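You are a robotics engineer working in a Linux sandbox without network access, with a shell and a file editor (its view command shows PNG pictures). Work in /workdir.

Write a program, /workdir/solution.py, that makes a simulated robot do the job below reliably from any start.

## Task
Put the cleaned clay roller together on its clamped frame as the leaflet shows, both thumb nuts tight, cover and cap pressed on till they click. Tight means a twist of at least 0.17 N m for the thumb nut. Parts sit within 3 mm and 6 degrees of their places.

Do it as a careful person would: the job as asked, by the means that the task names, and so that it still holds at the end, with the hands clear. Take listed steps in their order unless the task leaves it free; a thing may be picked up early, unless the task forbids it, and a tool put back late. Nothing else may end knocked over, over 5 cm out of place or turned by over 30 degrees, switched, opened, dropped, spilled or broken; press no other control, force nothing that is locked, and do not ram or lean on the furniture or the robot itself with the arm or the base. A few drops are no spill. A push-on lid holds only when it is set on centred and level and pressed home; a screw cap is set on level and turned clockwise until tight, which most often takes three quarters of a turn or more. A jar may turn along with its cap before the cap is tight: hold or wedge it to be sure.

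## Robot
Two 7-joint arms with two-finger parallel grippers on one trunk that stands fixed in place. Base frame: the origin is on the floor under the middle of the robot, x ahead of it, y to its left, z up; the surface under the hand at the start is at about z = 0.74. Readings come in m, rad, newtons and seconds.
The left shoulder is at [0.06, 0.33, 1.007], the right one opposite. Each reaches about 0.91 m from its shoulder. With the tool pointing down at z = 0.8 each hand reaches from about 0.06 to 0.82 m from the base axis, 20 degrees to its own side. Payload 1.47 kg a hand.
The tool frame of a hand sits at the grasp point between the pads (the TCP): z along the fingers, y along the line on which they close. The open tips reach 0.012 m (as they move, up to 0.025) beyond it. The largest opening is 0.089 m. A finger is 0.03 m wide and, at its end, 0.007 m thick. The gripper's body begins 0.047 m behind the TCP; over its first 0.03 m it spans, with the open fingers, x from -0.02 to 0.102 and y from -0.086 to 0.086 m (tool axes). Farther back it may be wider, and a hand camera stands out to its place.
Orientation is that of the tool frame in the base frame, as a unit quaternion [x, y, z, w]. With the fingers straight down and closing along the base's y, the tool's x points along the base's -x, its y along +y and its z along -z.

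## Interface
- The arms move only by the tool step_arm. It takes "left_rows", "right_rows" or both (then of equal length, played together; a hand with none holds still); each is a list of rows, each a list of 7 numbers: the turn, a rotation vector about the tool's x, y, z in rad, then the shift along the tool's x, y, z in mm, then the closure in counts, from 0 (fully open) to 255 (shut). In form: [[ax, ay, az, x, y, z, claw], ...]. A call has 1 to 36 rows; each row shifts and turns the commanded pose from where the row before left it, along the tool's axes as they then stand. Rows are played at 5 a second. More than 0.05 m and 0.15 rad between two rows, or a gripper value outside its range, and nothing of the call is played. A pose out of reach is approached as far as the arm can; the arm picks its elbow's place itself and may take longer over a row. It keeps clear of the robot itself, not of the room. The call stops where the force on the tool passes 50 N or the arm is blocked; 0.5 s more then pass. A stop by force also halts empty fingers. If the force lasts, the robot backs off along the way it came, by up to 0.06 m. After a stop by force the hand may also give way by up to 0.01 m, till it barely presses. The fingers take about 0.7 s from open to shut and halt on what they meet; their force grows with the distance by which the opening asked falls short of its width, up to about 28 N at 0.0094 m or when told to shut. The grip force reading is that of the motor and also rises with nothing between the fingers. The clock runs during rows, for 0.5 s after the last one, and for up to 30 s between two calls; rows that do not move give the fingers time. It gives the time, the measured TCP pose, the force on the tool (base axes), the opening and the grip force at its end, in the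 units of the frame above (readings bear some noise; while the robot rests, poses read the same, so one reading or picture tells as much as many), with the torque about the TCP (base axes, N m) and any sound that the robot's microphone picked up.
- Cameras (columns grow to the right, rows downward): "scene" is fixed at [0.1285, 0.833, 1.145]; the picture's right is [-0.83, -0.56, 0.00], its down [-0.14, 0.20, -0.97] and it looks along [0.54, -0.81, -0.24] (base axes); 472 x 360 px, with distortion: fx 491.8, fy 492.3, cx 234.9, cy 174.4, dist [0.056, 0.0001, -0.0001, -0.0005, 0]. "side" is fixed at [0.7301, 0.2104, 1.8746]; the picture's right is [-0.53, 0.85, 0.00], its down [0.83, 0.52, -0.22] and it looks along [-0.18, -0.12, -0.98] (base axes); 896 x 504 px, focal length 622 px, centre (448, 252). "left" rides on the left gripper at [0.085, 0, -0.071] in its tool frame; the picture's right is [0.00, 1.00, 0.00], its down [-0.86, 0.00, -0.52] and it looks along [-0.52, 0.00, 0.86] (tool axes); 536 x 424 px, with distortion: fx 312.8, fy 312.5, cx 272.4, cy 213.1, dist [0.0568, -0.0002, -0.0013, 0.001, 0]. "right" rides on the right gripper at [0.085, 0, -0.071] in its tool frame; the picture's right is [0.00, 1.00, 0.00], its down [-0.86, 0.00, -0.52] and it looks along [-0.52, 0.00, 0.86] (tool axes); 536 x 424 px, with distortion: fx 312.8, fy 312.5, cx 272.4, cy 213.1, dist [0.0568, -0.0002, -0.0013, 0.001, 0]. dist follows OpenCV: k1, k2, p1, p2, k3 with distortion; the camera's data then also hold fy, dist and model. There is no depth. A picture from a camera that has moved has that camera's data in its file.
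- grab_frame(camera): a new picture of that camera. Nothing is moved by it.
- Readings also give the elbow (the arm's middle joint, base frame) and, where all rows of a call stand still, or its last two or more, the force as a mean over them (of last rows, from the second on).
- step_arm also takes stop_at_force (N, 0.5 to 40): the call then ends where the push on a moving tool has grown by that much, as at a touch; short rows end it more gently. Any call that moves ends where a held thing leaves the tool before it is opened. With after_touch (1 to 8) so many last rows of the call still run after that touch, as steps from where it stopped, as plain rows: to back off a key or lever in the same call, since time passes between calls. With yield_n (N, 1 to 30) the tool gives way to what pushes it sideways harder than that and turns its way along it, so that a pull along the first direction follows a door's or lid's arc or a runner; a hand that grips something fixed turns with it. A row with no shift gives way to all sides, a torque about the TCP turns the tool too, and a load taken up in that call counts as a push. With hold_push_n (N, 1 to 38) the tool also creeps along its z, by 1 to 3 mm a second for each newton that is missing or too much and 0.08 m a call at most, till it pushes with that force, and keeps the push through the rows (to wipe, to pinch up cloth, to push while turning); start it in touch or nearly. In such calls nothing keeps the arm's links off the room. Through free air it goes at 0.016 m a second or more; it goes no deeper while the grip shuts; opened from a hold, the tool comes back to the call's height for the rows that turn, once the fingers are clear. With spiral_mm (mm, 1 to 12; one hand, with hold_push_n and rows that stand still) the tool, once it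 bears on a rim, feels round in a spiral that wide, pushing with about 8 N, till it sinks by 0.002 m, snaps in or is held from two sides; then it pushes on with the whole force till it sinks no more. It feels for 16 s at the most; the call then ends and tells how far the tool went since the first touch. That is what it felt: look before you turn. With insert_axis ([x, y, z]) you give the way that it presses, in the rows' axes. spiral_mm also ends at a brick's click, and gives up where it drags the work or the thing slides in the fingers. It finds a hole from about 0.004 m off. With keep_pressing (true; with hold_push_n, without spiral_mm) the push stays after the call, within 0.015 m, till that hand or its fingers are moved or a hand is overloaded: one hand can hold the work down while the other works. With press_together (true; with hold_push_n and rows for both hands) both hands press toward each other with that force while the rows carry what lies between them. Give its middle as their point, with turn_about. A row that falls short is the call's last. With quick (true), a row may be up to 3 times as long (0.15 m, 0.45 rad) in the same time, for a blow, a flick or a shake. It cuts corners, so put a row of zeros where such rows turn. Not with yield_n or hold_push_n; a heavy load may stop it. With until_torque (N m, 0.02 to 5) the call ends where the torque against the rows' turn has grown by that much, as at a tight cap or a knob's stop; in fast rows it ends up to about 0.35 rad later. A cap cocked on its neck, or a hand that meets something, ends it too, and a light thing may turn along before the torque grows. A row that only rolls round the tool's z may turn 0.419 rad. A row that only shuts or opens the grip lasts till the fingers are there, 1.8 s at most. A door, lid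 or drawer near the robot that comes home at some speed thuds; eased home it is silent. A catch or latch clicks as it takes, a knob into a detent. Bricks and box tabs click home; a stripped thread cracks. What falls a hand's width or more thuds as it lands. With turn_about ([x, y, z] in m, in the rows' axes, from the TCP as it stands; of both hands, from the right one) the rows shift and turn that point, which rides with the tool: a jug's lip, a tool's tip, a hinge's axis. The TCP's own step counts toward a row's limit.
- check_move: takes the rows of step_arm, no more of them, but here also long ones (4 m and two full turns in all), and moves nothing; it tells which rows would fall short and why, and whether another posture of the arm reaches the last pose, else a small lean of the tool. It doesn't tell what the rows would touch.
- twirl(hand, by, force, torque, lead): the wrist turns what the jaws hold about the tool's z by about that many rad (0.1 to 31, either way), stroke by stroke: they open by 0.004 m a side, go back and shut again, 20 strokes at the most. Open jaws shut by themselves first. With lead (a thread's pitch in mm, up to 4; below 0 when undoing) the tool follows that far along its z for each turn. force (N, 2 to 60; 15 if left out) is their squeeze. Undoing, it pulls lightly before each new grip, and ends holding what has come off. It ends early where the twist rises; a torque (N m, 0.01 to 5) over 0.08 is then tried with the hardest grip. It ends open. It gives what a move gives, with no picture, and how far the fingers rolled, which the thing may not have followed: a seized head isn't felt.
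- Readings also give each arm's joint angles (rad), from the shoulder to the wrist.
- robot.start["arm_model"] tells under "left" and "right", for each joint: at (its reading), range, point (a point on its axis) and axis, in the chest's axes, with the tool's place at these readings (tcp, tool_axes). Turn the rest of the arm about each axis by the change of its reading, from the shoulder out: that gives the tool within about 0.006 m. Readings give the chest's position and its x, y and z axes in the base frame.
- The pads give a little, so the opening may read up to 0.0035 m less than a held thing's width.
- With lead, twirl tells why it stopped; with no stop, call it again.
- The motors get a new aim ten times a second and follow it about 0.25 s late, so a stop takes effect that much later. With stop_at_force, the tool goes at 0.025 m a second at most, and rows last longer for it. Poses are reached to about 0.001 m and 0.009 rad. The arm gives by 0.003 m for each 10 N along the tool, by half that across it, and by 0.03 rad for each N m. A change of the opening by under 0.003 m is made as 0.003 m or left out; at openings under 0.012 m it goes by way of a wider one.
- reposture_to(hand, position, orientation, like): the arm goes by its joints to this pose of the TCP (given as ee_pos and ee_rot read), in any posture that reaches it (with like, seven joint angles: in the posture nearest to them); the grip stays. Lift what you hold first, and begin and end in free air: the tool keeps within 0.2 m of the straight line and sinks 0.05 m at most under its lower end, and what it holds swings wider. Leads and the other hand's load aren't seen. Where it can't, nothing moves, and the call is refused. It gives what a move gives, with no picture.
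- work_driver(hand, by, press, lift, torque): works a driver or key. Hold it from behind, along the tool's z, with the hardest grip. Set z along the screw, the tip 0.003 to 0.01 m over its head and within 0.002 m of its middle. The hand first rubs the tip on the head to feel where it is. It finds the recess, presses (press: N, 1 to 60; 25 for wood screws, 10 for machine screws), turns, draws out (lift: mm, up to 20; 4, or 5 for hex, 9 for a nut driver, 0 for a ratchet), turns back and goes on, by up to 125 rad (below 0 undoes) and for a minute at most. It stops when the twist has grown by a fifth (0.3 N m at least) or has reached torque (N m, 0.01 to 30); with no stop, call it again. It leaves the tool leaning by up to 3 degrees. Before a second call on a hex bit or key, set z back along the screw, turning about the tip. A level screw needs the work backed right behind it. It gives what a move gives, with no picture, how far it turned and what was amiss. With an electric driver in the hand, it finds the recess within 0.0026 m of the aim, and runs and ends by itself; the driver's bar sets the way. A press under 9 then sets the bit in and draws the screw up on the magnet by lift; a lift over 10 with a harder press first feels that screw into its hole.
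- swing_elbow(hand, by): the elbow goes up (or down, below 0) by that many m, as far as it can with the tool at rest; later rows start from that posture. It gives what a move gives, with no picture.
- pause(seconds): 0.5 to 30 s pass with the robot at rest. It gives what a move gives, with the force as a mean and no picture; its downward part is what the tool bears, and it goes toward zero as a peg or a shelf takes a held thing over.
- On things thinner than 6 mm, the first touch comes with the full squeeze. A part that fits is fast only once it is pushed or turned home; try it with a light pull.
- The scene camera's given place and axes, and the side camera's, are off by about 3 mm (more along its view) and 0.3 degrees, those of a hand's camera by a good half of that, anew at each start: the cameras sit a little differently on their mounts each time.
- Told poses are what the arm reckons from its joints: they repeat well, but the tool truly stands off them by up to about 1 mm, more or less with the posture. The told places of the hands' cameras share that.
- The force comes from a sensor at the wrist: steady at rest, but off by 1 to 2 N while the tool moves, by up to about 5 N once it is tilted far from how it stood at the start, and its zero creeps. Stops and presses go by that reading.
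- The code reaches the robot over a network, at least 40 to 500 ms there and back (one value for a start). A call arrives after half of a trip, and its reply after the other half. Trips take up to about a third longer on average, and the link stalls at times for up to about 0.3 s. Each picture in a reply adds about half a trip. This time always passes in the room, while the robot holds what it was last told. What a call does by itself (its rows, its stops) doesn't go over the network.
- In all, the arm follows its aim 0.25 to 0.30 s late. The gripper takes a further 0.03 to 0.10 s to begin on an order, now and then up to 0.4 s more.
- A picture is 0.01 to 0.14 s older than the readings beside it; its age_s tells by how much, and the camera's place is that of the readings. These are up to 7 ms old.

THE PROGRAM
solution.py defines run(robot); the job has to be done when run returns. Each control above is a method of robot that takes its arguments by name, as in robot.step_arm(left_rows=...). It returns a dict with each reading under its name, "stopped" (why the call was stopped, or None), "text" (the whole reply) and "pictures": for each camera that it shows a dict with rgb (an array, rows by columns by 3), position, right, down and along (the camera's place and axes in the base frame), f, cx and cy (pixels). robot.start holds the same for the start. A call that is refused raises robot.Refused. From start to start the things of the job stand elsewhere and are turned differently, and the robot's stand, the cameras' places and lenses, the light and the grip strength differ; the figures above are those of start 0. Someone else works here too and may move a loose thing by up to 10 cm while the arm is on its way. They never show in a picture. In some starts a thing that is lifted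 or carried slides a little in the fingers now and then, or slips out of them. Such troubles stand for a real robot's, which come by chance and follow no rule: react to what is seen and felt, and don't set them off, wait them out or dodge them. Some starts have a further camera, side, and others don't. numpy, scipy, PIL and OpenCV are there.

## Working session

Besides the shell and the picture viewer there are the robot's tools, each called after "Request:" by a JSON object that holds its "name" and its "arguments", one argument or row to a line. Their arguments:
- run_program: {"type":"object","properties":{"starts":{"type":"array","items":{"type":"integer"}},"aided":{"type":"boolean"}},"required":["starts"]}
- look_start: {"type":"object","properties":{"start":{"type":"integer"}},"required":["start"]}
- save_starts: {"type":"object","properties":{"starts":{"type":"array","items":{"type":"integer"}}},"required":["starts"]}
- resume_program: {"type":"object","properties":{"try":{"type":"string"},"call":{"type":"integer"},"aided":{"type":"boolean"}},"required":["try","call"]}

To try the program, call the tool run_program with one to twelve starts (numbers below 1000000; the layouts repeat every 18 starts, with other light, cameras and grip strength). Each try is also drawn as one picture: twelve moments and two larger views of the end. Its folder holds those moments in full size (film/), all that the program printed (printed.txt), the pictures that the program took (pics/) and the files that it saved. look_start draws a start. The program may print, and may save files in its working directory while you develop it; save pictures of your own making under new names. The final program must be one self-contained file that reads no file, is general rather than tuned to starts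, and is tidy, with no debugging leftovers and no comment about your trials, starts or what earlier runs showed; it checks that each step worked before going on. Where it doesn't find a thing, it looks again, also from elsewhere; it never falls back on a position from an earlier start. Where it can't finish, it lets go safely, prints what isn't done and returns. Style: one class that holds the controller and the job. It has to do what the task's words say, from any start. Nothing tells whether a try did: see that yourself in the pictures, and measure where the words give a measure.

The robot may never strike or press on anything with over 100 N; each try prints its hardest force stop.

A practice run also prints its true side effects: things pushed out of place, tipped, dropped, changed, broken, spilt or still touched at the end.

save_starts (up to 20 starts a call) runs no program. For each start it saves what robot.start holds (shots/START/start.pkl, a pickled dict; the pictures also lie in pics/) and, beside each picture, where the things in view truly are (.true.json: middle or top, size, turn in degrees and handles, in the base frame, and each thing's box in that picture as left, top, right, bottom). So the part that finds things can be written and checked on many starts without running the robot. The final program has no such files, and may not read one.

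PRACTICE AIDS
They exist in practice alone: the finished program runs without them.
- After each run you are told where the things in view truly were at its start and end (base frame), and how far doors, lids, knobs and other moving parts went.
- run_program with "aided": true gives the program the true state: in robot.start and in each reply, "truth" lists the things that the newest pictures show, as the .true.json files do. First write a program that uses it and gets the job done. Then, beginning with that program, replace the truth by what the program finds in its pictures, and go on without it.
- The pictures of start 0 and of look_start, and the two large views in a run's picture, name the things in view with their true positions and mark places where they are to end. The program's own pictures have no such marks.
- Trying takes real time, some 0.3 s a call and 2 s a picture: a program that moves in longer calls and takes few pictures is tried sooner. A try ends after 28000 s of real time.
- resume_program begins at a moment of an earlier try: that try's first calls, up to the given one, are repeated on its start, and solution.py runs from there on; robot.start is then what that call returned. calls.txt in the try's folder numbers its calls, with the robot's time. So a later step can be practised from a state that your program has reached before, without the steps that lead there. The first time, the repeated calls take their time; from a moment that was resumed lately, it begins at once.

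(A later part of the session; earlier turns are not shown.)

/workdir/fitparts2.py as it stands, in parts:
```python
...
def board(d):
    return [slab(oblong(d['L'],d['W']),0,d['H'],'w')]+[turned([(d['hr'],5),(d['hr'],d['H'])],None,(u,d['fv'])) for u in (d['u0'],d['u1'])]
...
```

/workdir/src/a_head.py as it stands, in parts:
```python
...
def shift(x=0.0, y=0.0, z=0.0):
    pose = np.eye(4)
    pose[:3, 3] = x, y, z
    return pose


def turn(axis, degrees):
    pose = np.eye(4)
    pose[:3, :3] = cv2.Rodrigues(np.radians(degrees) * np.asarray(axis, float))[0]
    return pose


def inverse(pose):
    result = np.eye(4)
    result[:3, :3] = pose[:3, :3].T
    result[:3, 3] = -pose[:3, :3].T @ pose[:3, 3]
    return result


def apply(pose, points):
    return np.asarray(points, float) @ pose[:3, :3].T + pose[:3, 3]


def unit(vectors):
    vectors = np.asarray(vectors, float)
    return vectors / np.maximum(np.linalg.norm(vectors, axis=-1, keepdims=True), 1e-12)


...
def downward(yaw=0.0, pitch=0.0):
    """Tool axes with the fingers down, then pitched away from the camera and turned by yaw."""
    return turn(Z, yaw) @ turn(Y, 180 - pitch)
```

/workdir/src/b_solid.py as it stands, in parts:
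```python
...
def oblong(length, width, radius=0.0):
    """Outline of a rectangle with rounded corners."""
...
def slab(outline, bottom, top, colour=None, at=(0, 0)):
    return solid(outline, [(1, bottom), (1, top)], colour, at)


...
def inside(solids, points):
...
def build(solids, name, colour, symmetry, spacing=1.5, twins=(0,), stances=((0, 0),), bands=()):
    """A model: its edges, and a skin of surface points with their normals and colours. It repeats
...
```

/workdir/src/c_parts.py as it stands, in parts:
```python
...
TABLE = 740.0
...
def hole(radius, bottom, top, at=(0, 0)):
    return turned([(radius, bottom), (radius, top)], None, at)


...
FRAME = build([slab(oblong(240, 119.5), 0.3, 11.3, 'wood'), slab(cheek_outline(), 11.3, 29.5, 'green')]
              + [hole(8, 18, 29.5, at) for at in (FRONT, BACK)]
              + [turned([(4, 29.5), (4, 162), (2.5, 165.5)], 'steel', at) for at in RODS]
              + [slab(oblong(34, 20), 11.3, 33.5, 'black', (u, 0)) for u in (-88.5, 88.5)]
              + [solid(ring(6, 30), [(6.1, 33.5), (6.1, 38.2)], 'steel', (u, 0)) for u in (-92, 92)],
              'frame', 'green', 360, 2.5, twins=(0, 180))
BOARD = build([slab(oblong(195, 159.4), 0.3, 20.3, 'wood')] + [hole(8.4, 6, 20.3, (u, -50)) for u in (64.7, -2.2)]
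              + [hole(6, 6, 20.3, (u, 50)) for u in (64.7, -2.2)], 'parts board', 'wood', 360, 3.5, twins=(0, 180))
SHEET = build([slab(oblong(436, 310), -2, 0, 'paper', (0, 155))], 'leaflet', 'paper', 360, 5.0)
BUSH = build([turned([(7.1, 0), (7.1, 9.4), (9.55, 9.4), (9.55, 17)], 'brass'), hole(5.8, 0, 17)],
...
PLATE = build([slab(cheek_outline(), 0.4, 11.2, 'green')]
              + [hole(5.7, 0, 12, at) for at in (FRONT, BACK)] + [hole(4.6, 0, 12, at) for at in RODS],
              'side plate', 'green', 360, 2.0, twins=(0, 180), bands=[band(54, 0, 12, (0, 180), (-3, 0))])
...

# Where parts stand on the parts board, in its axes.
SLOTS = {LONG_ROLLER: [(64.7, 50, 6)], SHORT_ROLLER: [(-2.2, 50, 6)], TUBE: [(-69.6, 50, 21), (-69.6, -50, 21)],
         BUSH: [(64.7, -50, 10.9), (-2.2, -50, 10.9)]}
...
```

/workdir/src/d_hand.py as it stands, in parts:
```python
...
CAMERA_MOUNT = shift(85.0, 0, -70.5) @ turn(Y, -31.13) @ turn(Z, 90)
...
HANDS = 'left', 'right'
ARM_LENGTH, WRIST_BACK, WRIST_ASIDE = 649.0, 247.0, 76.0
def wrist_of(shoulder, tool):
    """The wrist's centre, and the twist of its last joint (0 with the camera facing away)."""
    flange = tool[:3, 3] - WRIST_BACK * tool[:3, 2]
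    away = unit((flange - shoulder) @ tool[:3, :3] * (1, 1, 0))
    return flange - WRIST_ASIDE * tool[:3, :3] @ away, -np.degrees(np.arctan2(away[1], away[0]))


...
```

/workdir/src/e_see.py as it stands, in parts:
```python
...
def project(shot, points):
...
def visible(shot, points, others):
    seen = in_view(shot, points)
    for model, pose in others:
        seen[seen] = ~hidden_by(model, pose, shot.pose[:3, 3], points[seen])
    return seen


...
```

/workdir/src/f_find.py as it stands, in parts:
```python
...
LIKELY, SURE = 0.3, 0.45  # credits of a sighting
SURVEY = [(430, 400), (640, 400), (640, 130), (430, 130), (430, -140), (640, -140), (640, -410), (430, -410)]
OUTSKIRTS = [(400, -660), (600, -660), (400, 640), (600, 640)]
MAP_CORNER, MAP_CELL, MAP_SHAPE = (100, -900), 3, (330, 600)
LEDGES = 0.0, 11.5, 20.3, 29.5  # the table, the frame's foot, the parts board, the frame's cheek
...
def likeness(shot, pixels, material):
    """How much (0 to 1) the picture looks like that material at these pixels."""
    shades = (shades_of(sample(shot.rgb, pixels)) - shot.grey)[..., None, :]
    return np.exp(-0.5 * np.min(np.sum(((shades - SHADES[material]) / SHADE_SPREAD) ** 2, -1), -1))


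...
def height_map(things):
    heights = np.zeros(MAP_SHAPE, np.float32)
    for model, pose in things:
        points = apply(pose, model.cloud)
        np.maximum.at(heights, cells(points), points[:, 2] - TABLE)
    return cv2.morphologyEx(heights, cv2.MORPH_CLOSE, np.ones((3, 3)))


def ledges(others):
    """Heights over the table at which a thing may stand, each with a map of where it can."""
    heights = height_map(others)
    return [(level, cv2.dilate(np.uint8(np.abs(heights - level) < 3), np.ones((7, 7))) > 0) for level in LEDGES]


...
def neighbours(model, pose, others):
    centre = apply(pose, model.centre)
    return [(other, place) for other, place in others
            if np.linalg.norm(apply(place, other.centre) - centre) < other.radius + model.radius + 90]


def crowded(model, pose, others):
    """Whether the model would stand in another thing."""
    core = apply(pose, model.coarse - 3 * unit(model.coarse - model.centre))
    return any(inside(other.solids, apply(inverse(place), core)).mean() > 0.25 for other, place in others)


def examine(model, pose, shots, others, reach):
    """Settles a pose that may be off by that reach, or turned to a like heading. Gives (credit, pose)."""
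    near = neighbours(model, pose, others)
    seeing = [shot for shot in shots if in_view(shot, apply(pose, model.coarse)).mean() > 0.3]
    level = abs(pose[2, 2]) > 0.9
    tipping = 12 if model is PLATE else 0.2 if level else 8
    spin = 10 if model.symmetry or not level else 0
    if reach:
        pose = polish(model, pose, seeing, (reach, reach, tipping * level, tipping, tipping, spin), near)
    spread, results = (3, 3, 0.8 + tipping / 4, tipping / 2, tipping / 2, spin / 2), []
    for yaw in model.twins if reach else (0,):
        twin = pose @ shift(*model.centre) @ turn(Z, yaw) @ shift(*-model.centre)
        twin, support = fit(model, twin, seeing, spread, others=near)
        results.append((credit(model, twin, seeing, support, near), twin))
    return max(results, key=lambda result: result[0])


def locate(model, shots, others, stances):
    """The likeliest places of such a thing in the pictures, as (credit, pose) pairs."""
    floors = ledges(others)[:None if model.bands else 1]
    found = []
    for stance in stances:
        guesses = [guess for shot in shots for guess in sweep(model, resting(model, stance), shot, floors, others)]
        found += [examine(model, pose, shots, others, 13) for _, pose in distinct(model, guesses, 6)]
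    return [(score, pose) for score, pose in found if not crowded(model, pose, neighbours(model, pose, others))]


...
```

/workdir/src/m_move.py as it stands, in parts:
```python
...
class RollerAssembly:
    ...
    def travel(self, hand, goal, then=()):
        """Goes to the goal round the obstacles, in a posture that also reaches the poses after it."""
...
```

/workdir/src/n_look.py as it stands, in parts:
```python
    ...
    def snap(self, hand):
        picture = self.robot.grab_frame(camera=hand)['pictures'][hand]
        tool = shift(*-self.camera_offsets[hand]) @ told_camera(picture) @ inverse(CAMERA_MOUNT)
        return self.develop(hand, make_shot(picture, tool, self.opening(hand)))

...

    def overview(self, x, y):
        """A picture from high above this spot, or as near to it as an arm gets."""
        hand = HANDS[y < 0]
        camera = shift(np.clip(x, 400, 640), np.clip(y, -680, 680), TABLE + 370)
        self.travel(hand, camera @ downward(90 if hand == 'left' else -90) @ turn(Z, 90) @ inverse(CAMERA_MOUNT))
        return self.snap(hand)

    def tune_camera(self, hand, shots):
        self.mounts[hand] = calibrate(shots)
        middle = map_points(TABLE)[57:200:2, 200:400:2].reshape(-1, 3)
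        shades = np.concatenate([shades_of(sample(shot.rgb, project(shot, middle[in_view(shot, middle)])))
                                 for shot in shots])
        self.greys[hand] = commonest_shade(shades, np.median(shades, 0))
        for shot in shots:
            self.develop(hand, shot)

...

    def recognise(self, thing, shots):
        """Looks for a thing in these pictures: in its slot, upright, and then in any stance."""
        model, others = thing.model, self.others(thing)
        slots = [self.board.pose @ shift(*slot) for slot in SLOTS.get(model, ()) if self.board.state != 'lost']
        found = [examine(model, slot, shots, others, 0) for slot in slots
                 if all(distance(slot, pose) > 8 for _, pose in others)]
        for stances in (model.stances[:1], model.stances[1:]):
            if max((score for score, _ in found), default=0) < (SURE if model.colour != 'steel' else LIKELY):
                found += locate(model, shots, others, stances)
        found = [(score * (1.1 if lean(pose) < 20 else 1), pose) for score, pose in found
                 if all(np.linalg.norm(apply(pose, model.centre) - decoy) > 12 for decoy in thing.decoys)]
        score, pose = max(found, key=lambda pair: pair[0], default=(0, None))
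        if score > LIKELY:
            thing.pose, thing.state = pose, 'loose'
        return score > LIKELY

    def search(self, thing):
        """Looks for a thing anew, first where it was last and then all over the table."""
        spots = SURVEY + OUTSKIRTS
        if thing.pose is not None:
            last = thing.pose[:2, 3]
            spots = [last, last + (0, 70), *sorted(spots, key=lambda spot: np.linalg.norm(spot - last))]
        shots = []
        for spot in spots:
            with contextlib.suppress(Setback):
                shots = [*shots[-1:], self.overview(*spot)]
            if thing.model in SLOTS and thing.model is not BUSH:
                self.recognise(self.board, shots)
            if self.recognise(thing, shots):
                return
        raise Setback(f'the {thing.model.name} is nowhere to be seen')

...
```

View /tmp/v.png

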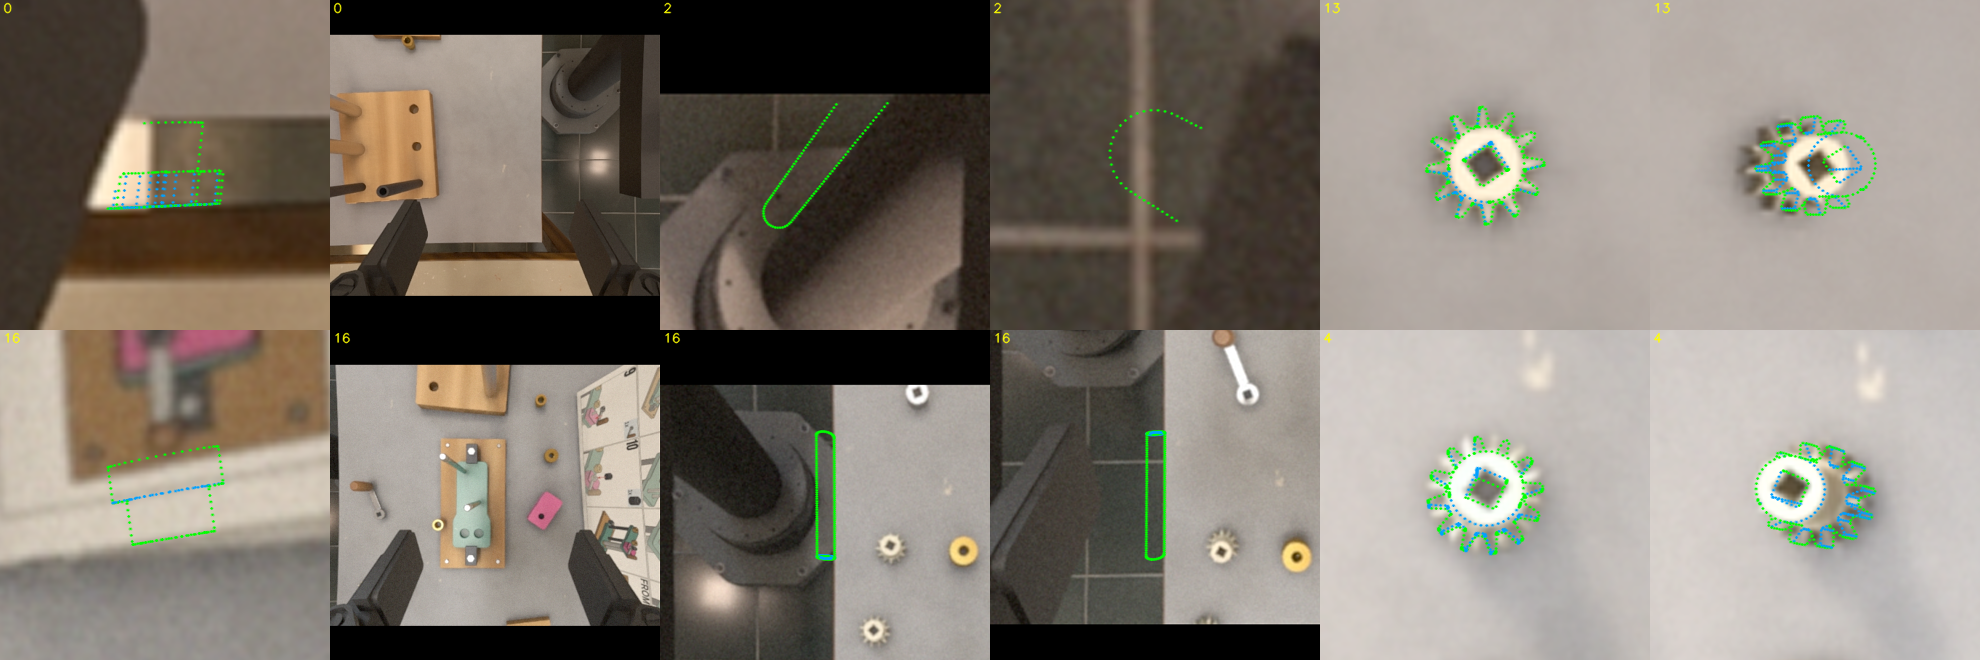

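```bash
cd /workdir && python3 - <<'E'
s=open('src/f_find.py').read()
i=s.index("def crowded("); j=s.index("def examine(")
s=s[:i]+'''def plausible(model, pose, shots, others):
    """Whether the model would stand clear of the other things, with bare table or one of them around it."""
    others, points = neighbours(model, pose, others), apply(pose, model.coarse)
    centre = apply(pose, model.centre)
    core, rim = points - 3 * unit(points - centre), points + 9 * unit((points - centre) * (1, 1, 0))
    for other, place in others:
        if (inside(other.solids, apply(inverse(place), core)).mean() > 0.25
                or other.bands and np.linalg.norm(apply(place, other.centre) - centre) < 15):
            return False
    rim[:, 2] = TABLE + 0.5
    around = [likeness(shot, project(shot, rim[visible(shot, rim, [(model, pose), *others])]), 'table')
              for shot in shots]
    return np.mean(np.concatenate([np.ones(8), *around]) > 0.3) > 0.65


'''+s[j:]
s=s.replace("if not crowded(model, pose, neighbours(model, pose, others))]","if plausible(model, pose, shots, others)]")
s=s.replace("    heights = height_map(others)\n","    heights = height_map([other for other in others if other[0] in (FRAME, BOARD, PLATE)])\n")
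s=s.replace('''SURVEY = [(430, 400), (640, 400), (640, 130), (430, 130), (430, -140), (640, -140), (640, -410), (430, -410)]
OUTSKIRTS = [(400, -660), (600, -660), (400, 640), (600, 640)]
''','''SURVEY = [(540, 590), (430, 400), (640, 400), (640, 130), (430, 130),
          (430, -140), (640, -140), (640, -410), (430, -410), (540, -600)]
LOOKOUTS = list(itertools.product((420, 660), (520, 270, 20, -230, -480, -700)))
''')
open('src/f_find.py','w').write(s)
s=open('src/c_parts.py').read()
s=s.replace("oblong(436, 310), -2, 0, 'paper', (0, 155)","oblong(456, 316), -2, 0, 'paper', (0, 158)")
s=s.replace("'parts board', 'wood', 360, 3.5, twins=(0, 180))","'parts board', 'wood', 180, 3.5)")
s=s.replace('''BOARD = build([slab(oblong(195, 159.4), 0.3, 20.3, 'wood')] + [hole(8.4, 6, 20.3, (u, -50)) for u in (64.7, -2.2)]
              + [hole(6, 6, 20.3, (u, 50)) for u in (64.7, -2.2)], 'parts board',''','''BOARD = build([slab(oblong(195, 159.4), 0.3, 20.3, 'wood')], 'parts board',''')
s=s.replace("# Where parts stand on the parts board, in its axes.","# Where parts stand on the parts board, in its axes or in those turned by a half turn.")
open('src/c_parts.py','w').write(s)
s=open('src/n_look.py').read()
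i=s.index("    def overview("); j=s.index("    def tune_camera(")
s=s[:i]+'''    def overview(self, x, y):
        """A picture from high above this spot, or as near to it as an arm gets."""
        hand = HANDS[int(y < 0)]
        shoulder, camera = self.shoulders[hand], downward(90 if hand == 'left' else -90) @ turn(Z, 90)
        tool = shift(max(x, 400), y, TABLE + 370) @ camera @ inverse(CAMERA_MOUNT)
        while np.linalg.norm(wrist_of(shoulder, tool)[0] - shoulder) > ARM_LENGTH - 15:
            tool = shift(*10 * unit((shoulder - tool[:3, 3]) * (1, 1, 0))) @ tool
        self.travel(hand, tool)
        return self.snap(hand)

'''+s[j:]
i=s.index("    def recognise("); j=s.index("    def search(")
s=s[:i]+'''    def recognise(self, thing, shots):
        """Looks for a thing in these pictures: in its slots, upright, and then in any stance."""
        model, others = thing.model, self.others(thing)
        slots = [self.board.pose @ turn(Z, yaw) @ shift(*slot) for slot in SLOTS.get(model, ())
                 for yaw in (0, 180) if self.board.state != 'lost']
        slots = [slot for slot in slots if all(np.hypot(*(slot - pose)[:2, 3]) > 8 for _, pose in others)]
        for stances in (None, model.stances[:1], model.stances[1:]):
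            found = ([examine(model, slot, shots, others, 0) for slot in slots] if stances is None
                     else locate(model, shots, others, stances))
            found = [(score, pose) for score, pose in found if score > LIKELY
                     and all(np.linalg.norm(apply(pose, model.centre) - decoy) > 12 for decoy in thing.decoys)]
            if found:
                thing.pose, thing.state = max(found, key=lambda pair: pair[0])[1], 'loose'
                return True
        return False

'''+s[j:]
s=s.replace("spots = SURVEY + OUTSKIRTS","spots = LOOKOUTS")
open('src/n_look.py','w').write(s)
E
export OMP_NUM_THREADS=1; python3 t_stock.py 0 1 2 3 4 5 6 7 8 > /tmp/a.txt 2>&1 & python3 t_stock.py 9 10 11 12 13 14 15 16 17 >/tmp/b.txt 2>&1; wait; cat /tmp/a.txt /tmp/b.txt
```

```text
0 board64 bush62 bush62 long57 short45 tube67 tube45 plate62(d3) nut63 nut55 gear40 gear39(a5) cover56 crank53 cap66 leaf [186.  50.] -96 1119 23
1 board66 bush58 bush54 long61 short52 tube66 tube49 plate50(t14) nut65 nut63 gear47 gear47 cover59 crank58 cap76 leaf [192. -70.] -84 229 24
2 board67 bush54 bush52 long48 short43 tube58 spacer tube:LOST plate59 nut60 nut59 gear48 gear44 cover58 crank52 cap74 leaf [180. -80.] -78 302 27
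3 board55 bush57 bush57 long53 short51 tube60 tube49 plate59(t5) nut57 nut56 gear53 gear53 cover53 crank53 cap73 leaf [198. -60.] -82 3778 26
4 board73 bush54 bush53 long53 short68 tube71 tube64 side plate:LOST nut77 nut62 gear46 gear34(a17) cover55 crank52 cap79 leaf [216. -20.] -94 479 25
5 board45 bush46 bush38 long44 short51 tube66 tube46 plate50(t8) nut68 nut42 gear46 gear46 cover49 crank55 cap61 leaf [196.  60.] -98 3062 26
6 board34(d502)(a80) bush54 bush49 long roller:LOST short roller:LOST spacer tube:LOST spacer tube:LOST plate70 nut64 nut48 gear49 gear46(a28) cover56 crank55 cap62 leaf [204.  30.] -98 10620 34
7 board60 bush54 bush34 long57 short47 tube46 tube45 plate57 nut64 nut56 gear50 gear48 cover64 crank51 cap72 leaf [ 194. -120.] -84 6796 21
8 board58 bush57 bush47 long58 short50 tube65 tube42 plate48(t4) nut60 nut45 gear52 gear39 cover50(d3) crank49 cap66 leaf [194.  30.] -94 321 20
9 board67 bush70 bush57 long61 short60 tube56 tube53 plate62 nut67 nut65 gear60 gear50 cover63 crank56 cap74 leaf [186. -10.] -92 1617 24
10 board60 bush57 bush54 long52 short53 tube72 tube69 plate55(t7) nut69 nut59 gear50 gear46 cover65 crank49 cap70 leaf [ 204. -110.] -82 855 26
11 board68 bush51 bush50 long44 short42 tube62 tube59 plate66 nut63 nut57 gear53 gear38 cover53 crank56 cap58 leaf [210.  60.] -94 46 24
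12 board56 bush56 bush37 long57 short57 tube55 tube51 plate48(t3) nut54(d3) nut41(d3) gear50 gear42(d3) cover56 crank39(d3) cap61(d4) leaf [188.  20.] -96 7559 28
13 board75 bush65 bush63 long54(a6) short52 tube65 tube57 plate59 nut54 nut49 gear61 gear42 cover64 crank58 cap59 leaf [168.  10.] -90 51 23
14 board65 bush61 bush46 long55 short41 tube69 tube65 plate62 nut64 nut64 gear50 gear48 cover67 crank61 cap71 leaf [188.  40.] -86 305 24
15 board66 bush62 bush53 long53 short62 tube72 tube64 plate71 nut68 nut64 gear58 gear51 cover61 crank60 cap76 leaf [222.  60.] -94 7623 25
16 board50 bush52 bush45 long44 short49 tube60 tube34 plate48(d6)(t7) nut62 nut55 gear50 gear45 cover50 crank60 cap70 leaf [208.  10.] -86 14170 26
17 board73 bush62 bush56 long62 short50 tube67 tube54 plate63 nut71 nut68 gear54 gear46 cover56 crank58 cap81 leaf [208. -10.] -90 395 19
```

```bash
cd /workdir && ls -la . src && wc -l src/*.py && cat build.py && cat src/a_head.py src/b_solid.py
```

```text
.:
total 196
drwxr-xr-x  7 agent agent  4096 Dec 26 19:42 .
drwxr-xr-x 22 root  root   4096 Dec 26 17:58 ..
-rw-r--r--  1 agent agent  2664 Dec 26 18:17 base0.py
-rw-r--r--  1 agent agent   249 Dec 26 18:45 build.py
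-rw-r--r--  1 agent agent  1500 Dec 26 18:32 calib1.py
-rw-r--r--  1 agent agent  1523 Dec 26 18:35 calib2.pkl
-rw-r--r--  1 agent agent  3384 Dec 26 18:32 calib2.py
-rw-r--r--  1 agent agent   932 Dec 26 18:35 calib3.py
-rw-r--r--  1 agent agent  1329 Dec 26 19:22 colstat.py
-rw-r--r--  1 agent agent  2202 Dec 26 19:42 dev.py
-rw-r--r--  1 agent agent  5377 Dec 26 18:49 dev_aided.py
-rw-r--r--  1 agent agent  2737 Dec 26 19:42 dev_base.py
-rw-r--r--  1 agent agent   468 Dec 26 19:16 dev_survey.py
-rw-r--r--  1 agent agent  3913 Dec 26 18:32 dimfit.py
-rw-r--r--  1 agent agent   373 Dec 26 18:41 fitleaf.py
-rw-r--r--  1 agent agent  3234 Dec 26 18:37 fitparts.py
-rw-r--r--  1 agent agent  2310 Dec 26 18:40 fitparts2.py
-rw-r--r--  1 agent agent  5279 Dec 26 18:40 frames.json
-rw-r--r--  1 agent agent  1781 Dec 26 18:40 frames.py
-rw-r--r--  1 agent agent  2496 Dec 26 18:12 geo.py
-rwxr-xr-x  1 agent agent   461 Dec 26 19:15 lg.sh
-rw-r--r--  1 agent agent  1048 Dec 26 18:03 mont.py
drwxr-xr-x  2 agent agent  4096 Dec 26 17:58 pics
-rw-r--r--  1 agent agent  1177 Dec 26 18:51 plantest.py
drwxr-xr-x 27 agent agent  4096 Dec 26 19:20 runs
drwxr-xr-x 26 agent agent  4096 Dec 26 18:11 shots
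-rw-r--r--  1 agent agent   725 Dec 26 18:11 shots.py
-rw-r--r--  1 agent agent  1022 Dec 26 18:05 show.py
-rw-r--r--  1 agent agent 45378 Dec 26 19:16 solution.py
drwxr-xr-x  2 agent agent  4096 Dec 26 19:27 src
drwxr-xr-x  3 agent agent  4096 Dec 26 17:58 start0
-rw-r--r--  1 agent agent  1551 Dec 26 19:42 surveys.py
-rw-r--r--  1 agent agent  1202 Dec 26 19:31 t_loc.py
-rw-r--r--  1 agent agent  1934 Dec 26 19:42 t_stock.py
-rw-r--r--  1 agent agent  1398 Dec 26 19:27 t_sweep.py
-rw-r--r--  1 agent agent   672 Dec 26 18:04 truth_all.py

src:
total 88
drwxr-xr-x 2 agent agent  4096 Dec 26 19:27 .
drwxr-xr-x 7 agent agent  4096 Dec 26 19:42 ..
-rw-r--r-- 1 agent agent  2554 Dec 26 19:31 a_head.py
-rw-r--r-- 1 agent agent  5061 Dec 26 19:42 b_solid.py
-rw-r--r-- 1 agent agent  5318 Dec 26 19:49 c_parts.py
-rw-r--r-- 1 agent agent  6930 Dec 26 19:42 d_hand.py
-rw-r--r-- 1 agent agent 10833 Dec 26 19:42 e_see.py
-rw-r--r-- 1 agent agent 13352 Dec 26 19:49 f_find.py
-rw-r--r-- 1 agent agent  8669 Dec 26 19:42 m_move.py
-rw-r--r-- 1 agent agent  5137 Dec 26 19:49 n_look.py
-rw-r--r-- 1 agent agent  3975 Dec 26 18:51 p_handle.py
   96 src/a_head.py
  108 src/b_solid.py
   90 src/c_parts.py
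  147 src/d_hand.py
  208 src/e_see.py
  254 src/f_find.py
  163 src/m_move.py
   95 src/n_look.py
   75 src/p_handle.py
 1236 total
import glob,sys
s=''.join(open(f).read() for f in sorted(glob.glob('/workdir/src/*.py')))
for f in sys.argv[1:]: s+='\n\n'+open(f).read()
open('/workdir/solution.py','w').write(s); compile(s,'solution.py','exec'); print(len(s.splitlines()),'lines')
"""Assembles the clay roller on its clamped frame, in the order of the leaflet.

The hand cameras find each part by fitting a model of its edges to their pictures.
Grasps and paths are planned against these models and the arms' reach, and every
part is set in by feel and checked before the next one is fetched.

Lengths are in mm, angles in degrees unless named otherwise, poses are 4 x 4 matrices.
"""
import contextlib
import functools
import itertools

import cv2
import numpy as np
from scipy.optimize import least_squares
from scipy.spatial.transform import Rotation

X, Y, Z = np.eye(3)


class Record:
    """A bundle of named values."""

    def __init__(self, **values):
        vars(self).update(values)


# ---------------------------------------------------------------- poses

def shift(x=0.0, y=0.0, z=0.0):
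    pose = np.eye(4)
    pose[:3, 3] = x, y, z
    return pose


def turn(axis, degrees):
    pose = np.eye(4)
    pose[:3, :3] = cv2.Rodrigues(np.radians(degrees) * np.asarray(axis, float))[0]
    return pose


def inverse(pose):
    result = np.eye(4)
    result[:3, :3] = pose[:3, :3].T
    result[:3, 3] = -pose[:3, :3].T @ pose[:3, 3]
    return result


def apply(pose, points):
    return np.asarray(points, float) @ pose[:3, :3].T + pose[:3, 3]


def unit(vectors):
    vectors = np.asarray(vectors, float)
    return vectors / np.maximum(np.linalg.norm(vectors, axis=-1, keepdims=True), 1e-12)


def nudged(pose, twist, centre):
    """The pose turned about centre by twist[3:] (degrees) and shifted by twist[:3]."""
    return shift(*(centre + twist[:3])) @ turn(twist[3:], 1) @ shift(*-centre) @ pose


def spin_between(a, b):
    """Rotation vector (rad, in the axes of a) that turns pose a into pose b."""
    return Rotation.from_matrix(a[:3, :3].T @ b[:3, :3]).as_rotvec()


def angle_between(a, b):
    return np.degrees(np.linalg.norm(spin_between(a, b)))


def distance(a, b):
    return np.linalg.norm(a[:3, 3] - b[:3, 3])


def blend(a, b, share):
    pose = a @ turn(spin_between(a, b), np.degrees(share))
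    pose[:3, 3] = a[:3, 3] + share * (b[:3, 3] - a[:3, 3])
    return pose


def heading(pose):
    return np.degrees(np.arctan2(pose[1, 0], pose[0, 0]))


def lean(pose):
    return np.degrees(np.arccos(np.clip(pose[2, 2], -1, 1)))


def wrapped(degrees, period=360):
    return (degrees + period / 2) % period - period / 2


def downward(yaw=0.0, pitch=0.0):
    """Tool axes with the fingers down, then pitched away from the camera and turned by yaw."""
    return turn(Z, yaw) @ turn(Y, 180 - pitch)


# ---------------------------------------------------------------- solid models

def ring(corners, start=0.0):
    angles = np.radians(start) + np.arange(corners) * 2 * np.pi / corners
    return np.c_[np.cos(angles), np.sin(angles)]


def oblong(length, width, radius=0.0):
    """Outline of a rectangle with rounded corners."""
    arc = ring(24)[:7 if radius else 1] * radius
    points = []
    for quarter, (sx, sy) in enumerate(((1, 1), (-1, 1), (-1, -1), (1, -1))):
        centre = sx * (length / 2 - radius), sy * (width / 2 - radius)
        points += list(arc @ turn(Z, 90 * quarter)[:2, :2].T + centre)
    return np.array(points)


def solid(outline, profile, colour=None, at=(0, 0)):
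    """An outline stacked along z by a profile of (scale, z); without a colour it is a hole."""
    outline = np.asarray(outline, float)
    dense = np.concatenate([np.linspace(a, b, 40, endpoint=False)
                            for a, b in zip(outline, np.roll(outline, -1, 0))])
    angles = np.linspace(-np.pi, np.pi, 1441)
    radii = np.interp(angles, np.arctan2(dense[:, 1], dense[:, 0]), np.hypot(*dense.T),
                      period=2 * np.pi)
    return Record(outline=outline, profile=np.array(profile, float), colour=colour,
                  at=np.array(at, float), radii=radii)


def turned(profile, colour=None, at=(0, 0)):
    return solid(ring(40), profile, colour, at)


def slab(outline, bottom, top, colour=None, at=(0, 0)):
    return solid(outline, [(1, bottom), (1, top)], colour, at)


def within(body, points):
    scale, height = body.profile.T
    result = (points[:, 2] > height[0]) & (points[:, 2] < height[-1])
    x, y = (points[result, :2] - body.at).T
    rim = body.radii[np.rint((np.arctan2(y, x) + np.pi) * 720 / np.pi).astype(int)]
    result[result] = np.hypot(x, y) < rim * np.interp(points[result, 2], height, scale)
    return result


def inside(solids, points):
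    flat = points.reshape(-1, 3)
    filled = np.zeros(len(flat), bool)
    for body in solids:
        if body.colour:
            filled |= within(body, flat)
    for body in solids:
        if not body.colour:
            filled[filled] = ~within(body, flat[filled])
    return filled.reshape(points.shape[:-1])


def edges_of(body, spacing):
    """Rows of (point, direction, normal on one side, normal on the other) along all edges."""
    rings = np.array([np.c_[body.outline * scale + body.at, np.full(len(body.outline), z)]
                      for scale, z in body.profile])
    along = np.roll(rings, -1, 1) - rings
    rise = np.diff(rings + along / 2, axis=0)
    faces = unit(np.cross(along[:-1] + along[1:], rise)) * (1 if body.colour else -1)
    caps = np.tile(Z, (1, len(body.outline), 1))
    stacked = np.concatenate([-caps, faces, caps])
    level = np.stack([rings, along, stacked[:-1], stacked[1:]], -2).reshape(-1, 4, 3)
    upright = np.stack([rings[:-1], np.diff(rings, axis=0), np.roll(faces, 1, 1), faces], -2)
    lines = np.concatenate([level, upright.reshape(-1, 4, 3)])
    lengths = np.linalg.norm(lines[:, 1], axis=1)
    counts = np.ceil(lengths / spacing).astype(int)
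    rows = np.repeat(lines, counts, axis=0)
    rows[:, 0] += rows[:, 1] * np.concatenate([(np.arange(n) + 0.5) / n for n in counts if n])[:, None]
    rows[:, 1] = unit(rows[:, 1])
    return rows


def thinned(points, spacing):
    return points[np.unique(np.floor(points / spacing), axis=0, return_index=True)[1]]


def build(solids, name, colour, symmetry, spacing=1.5, twins=(0,), stances=((0, 0),), bands=()):
    """A model: its edges, and a skin of surface points with their normals and colours. It repeats
    every symmetry degrees (0 if it is round), and looks much the same at the headings in twins."""
    edges = np.concatenate([edges_of(body, spacing) for body in solids])
    outward = unit(edges[:, 2] + edges[:, 3])
    edges = edges[~inside(solids, edges[:, 0] + 0.3 * outward)
                  & inside(solids, edges[:, 0] - 0.3 * outward)]
    low, high = edges[:, 0].min(0), edges[:, 0].max(0)
    axes = [np.linspace(a + 0.4, b - 0.4, int((b - a) / spacing) + 2) for a, b in zip(low, high)]
    grid = np.stack(np.meshgrid(*axes, indexing='ij'), -1).reshape(-1, 3)
    grid = grid[inside(solids, grid)]
    around = np.concatenate([np.eye(3), -np.eye(3)])
    bare = ~inside(solids, grid[:, None] + spacing * around)
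    skin, normals = grid[bare.any(1)], unit(bare[bare.any(1)] @ around)
    colours = np.empty(len(skin), object)
    for body in solids:
        if body.colour:
            colours[within(body, skin)] = body.colour
    sharp = np.sum(edges[:, 2] * edges[:, 3], 1) < 0.85
    cloud = thinned(np.concatenate([edges[:, 0], skin]), spacing)
    return Record(solids=solids, name=name, colour=colour, symmetry=symmetry, twins=twins, stances=stances,
                  bands=bands, edges=edges, sharp=sharp, skin=skin, normals=normals, colours=colours,
                  cloud=cloud, coarse=thinned(cloud, 6), low=low, high=high,
                  centre=(low + high) / 2, radius=np.linalg.norm(high - low) / 2)
```

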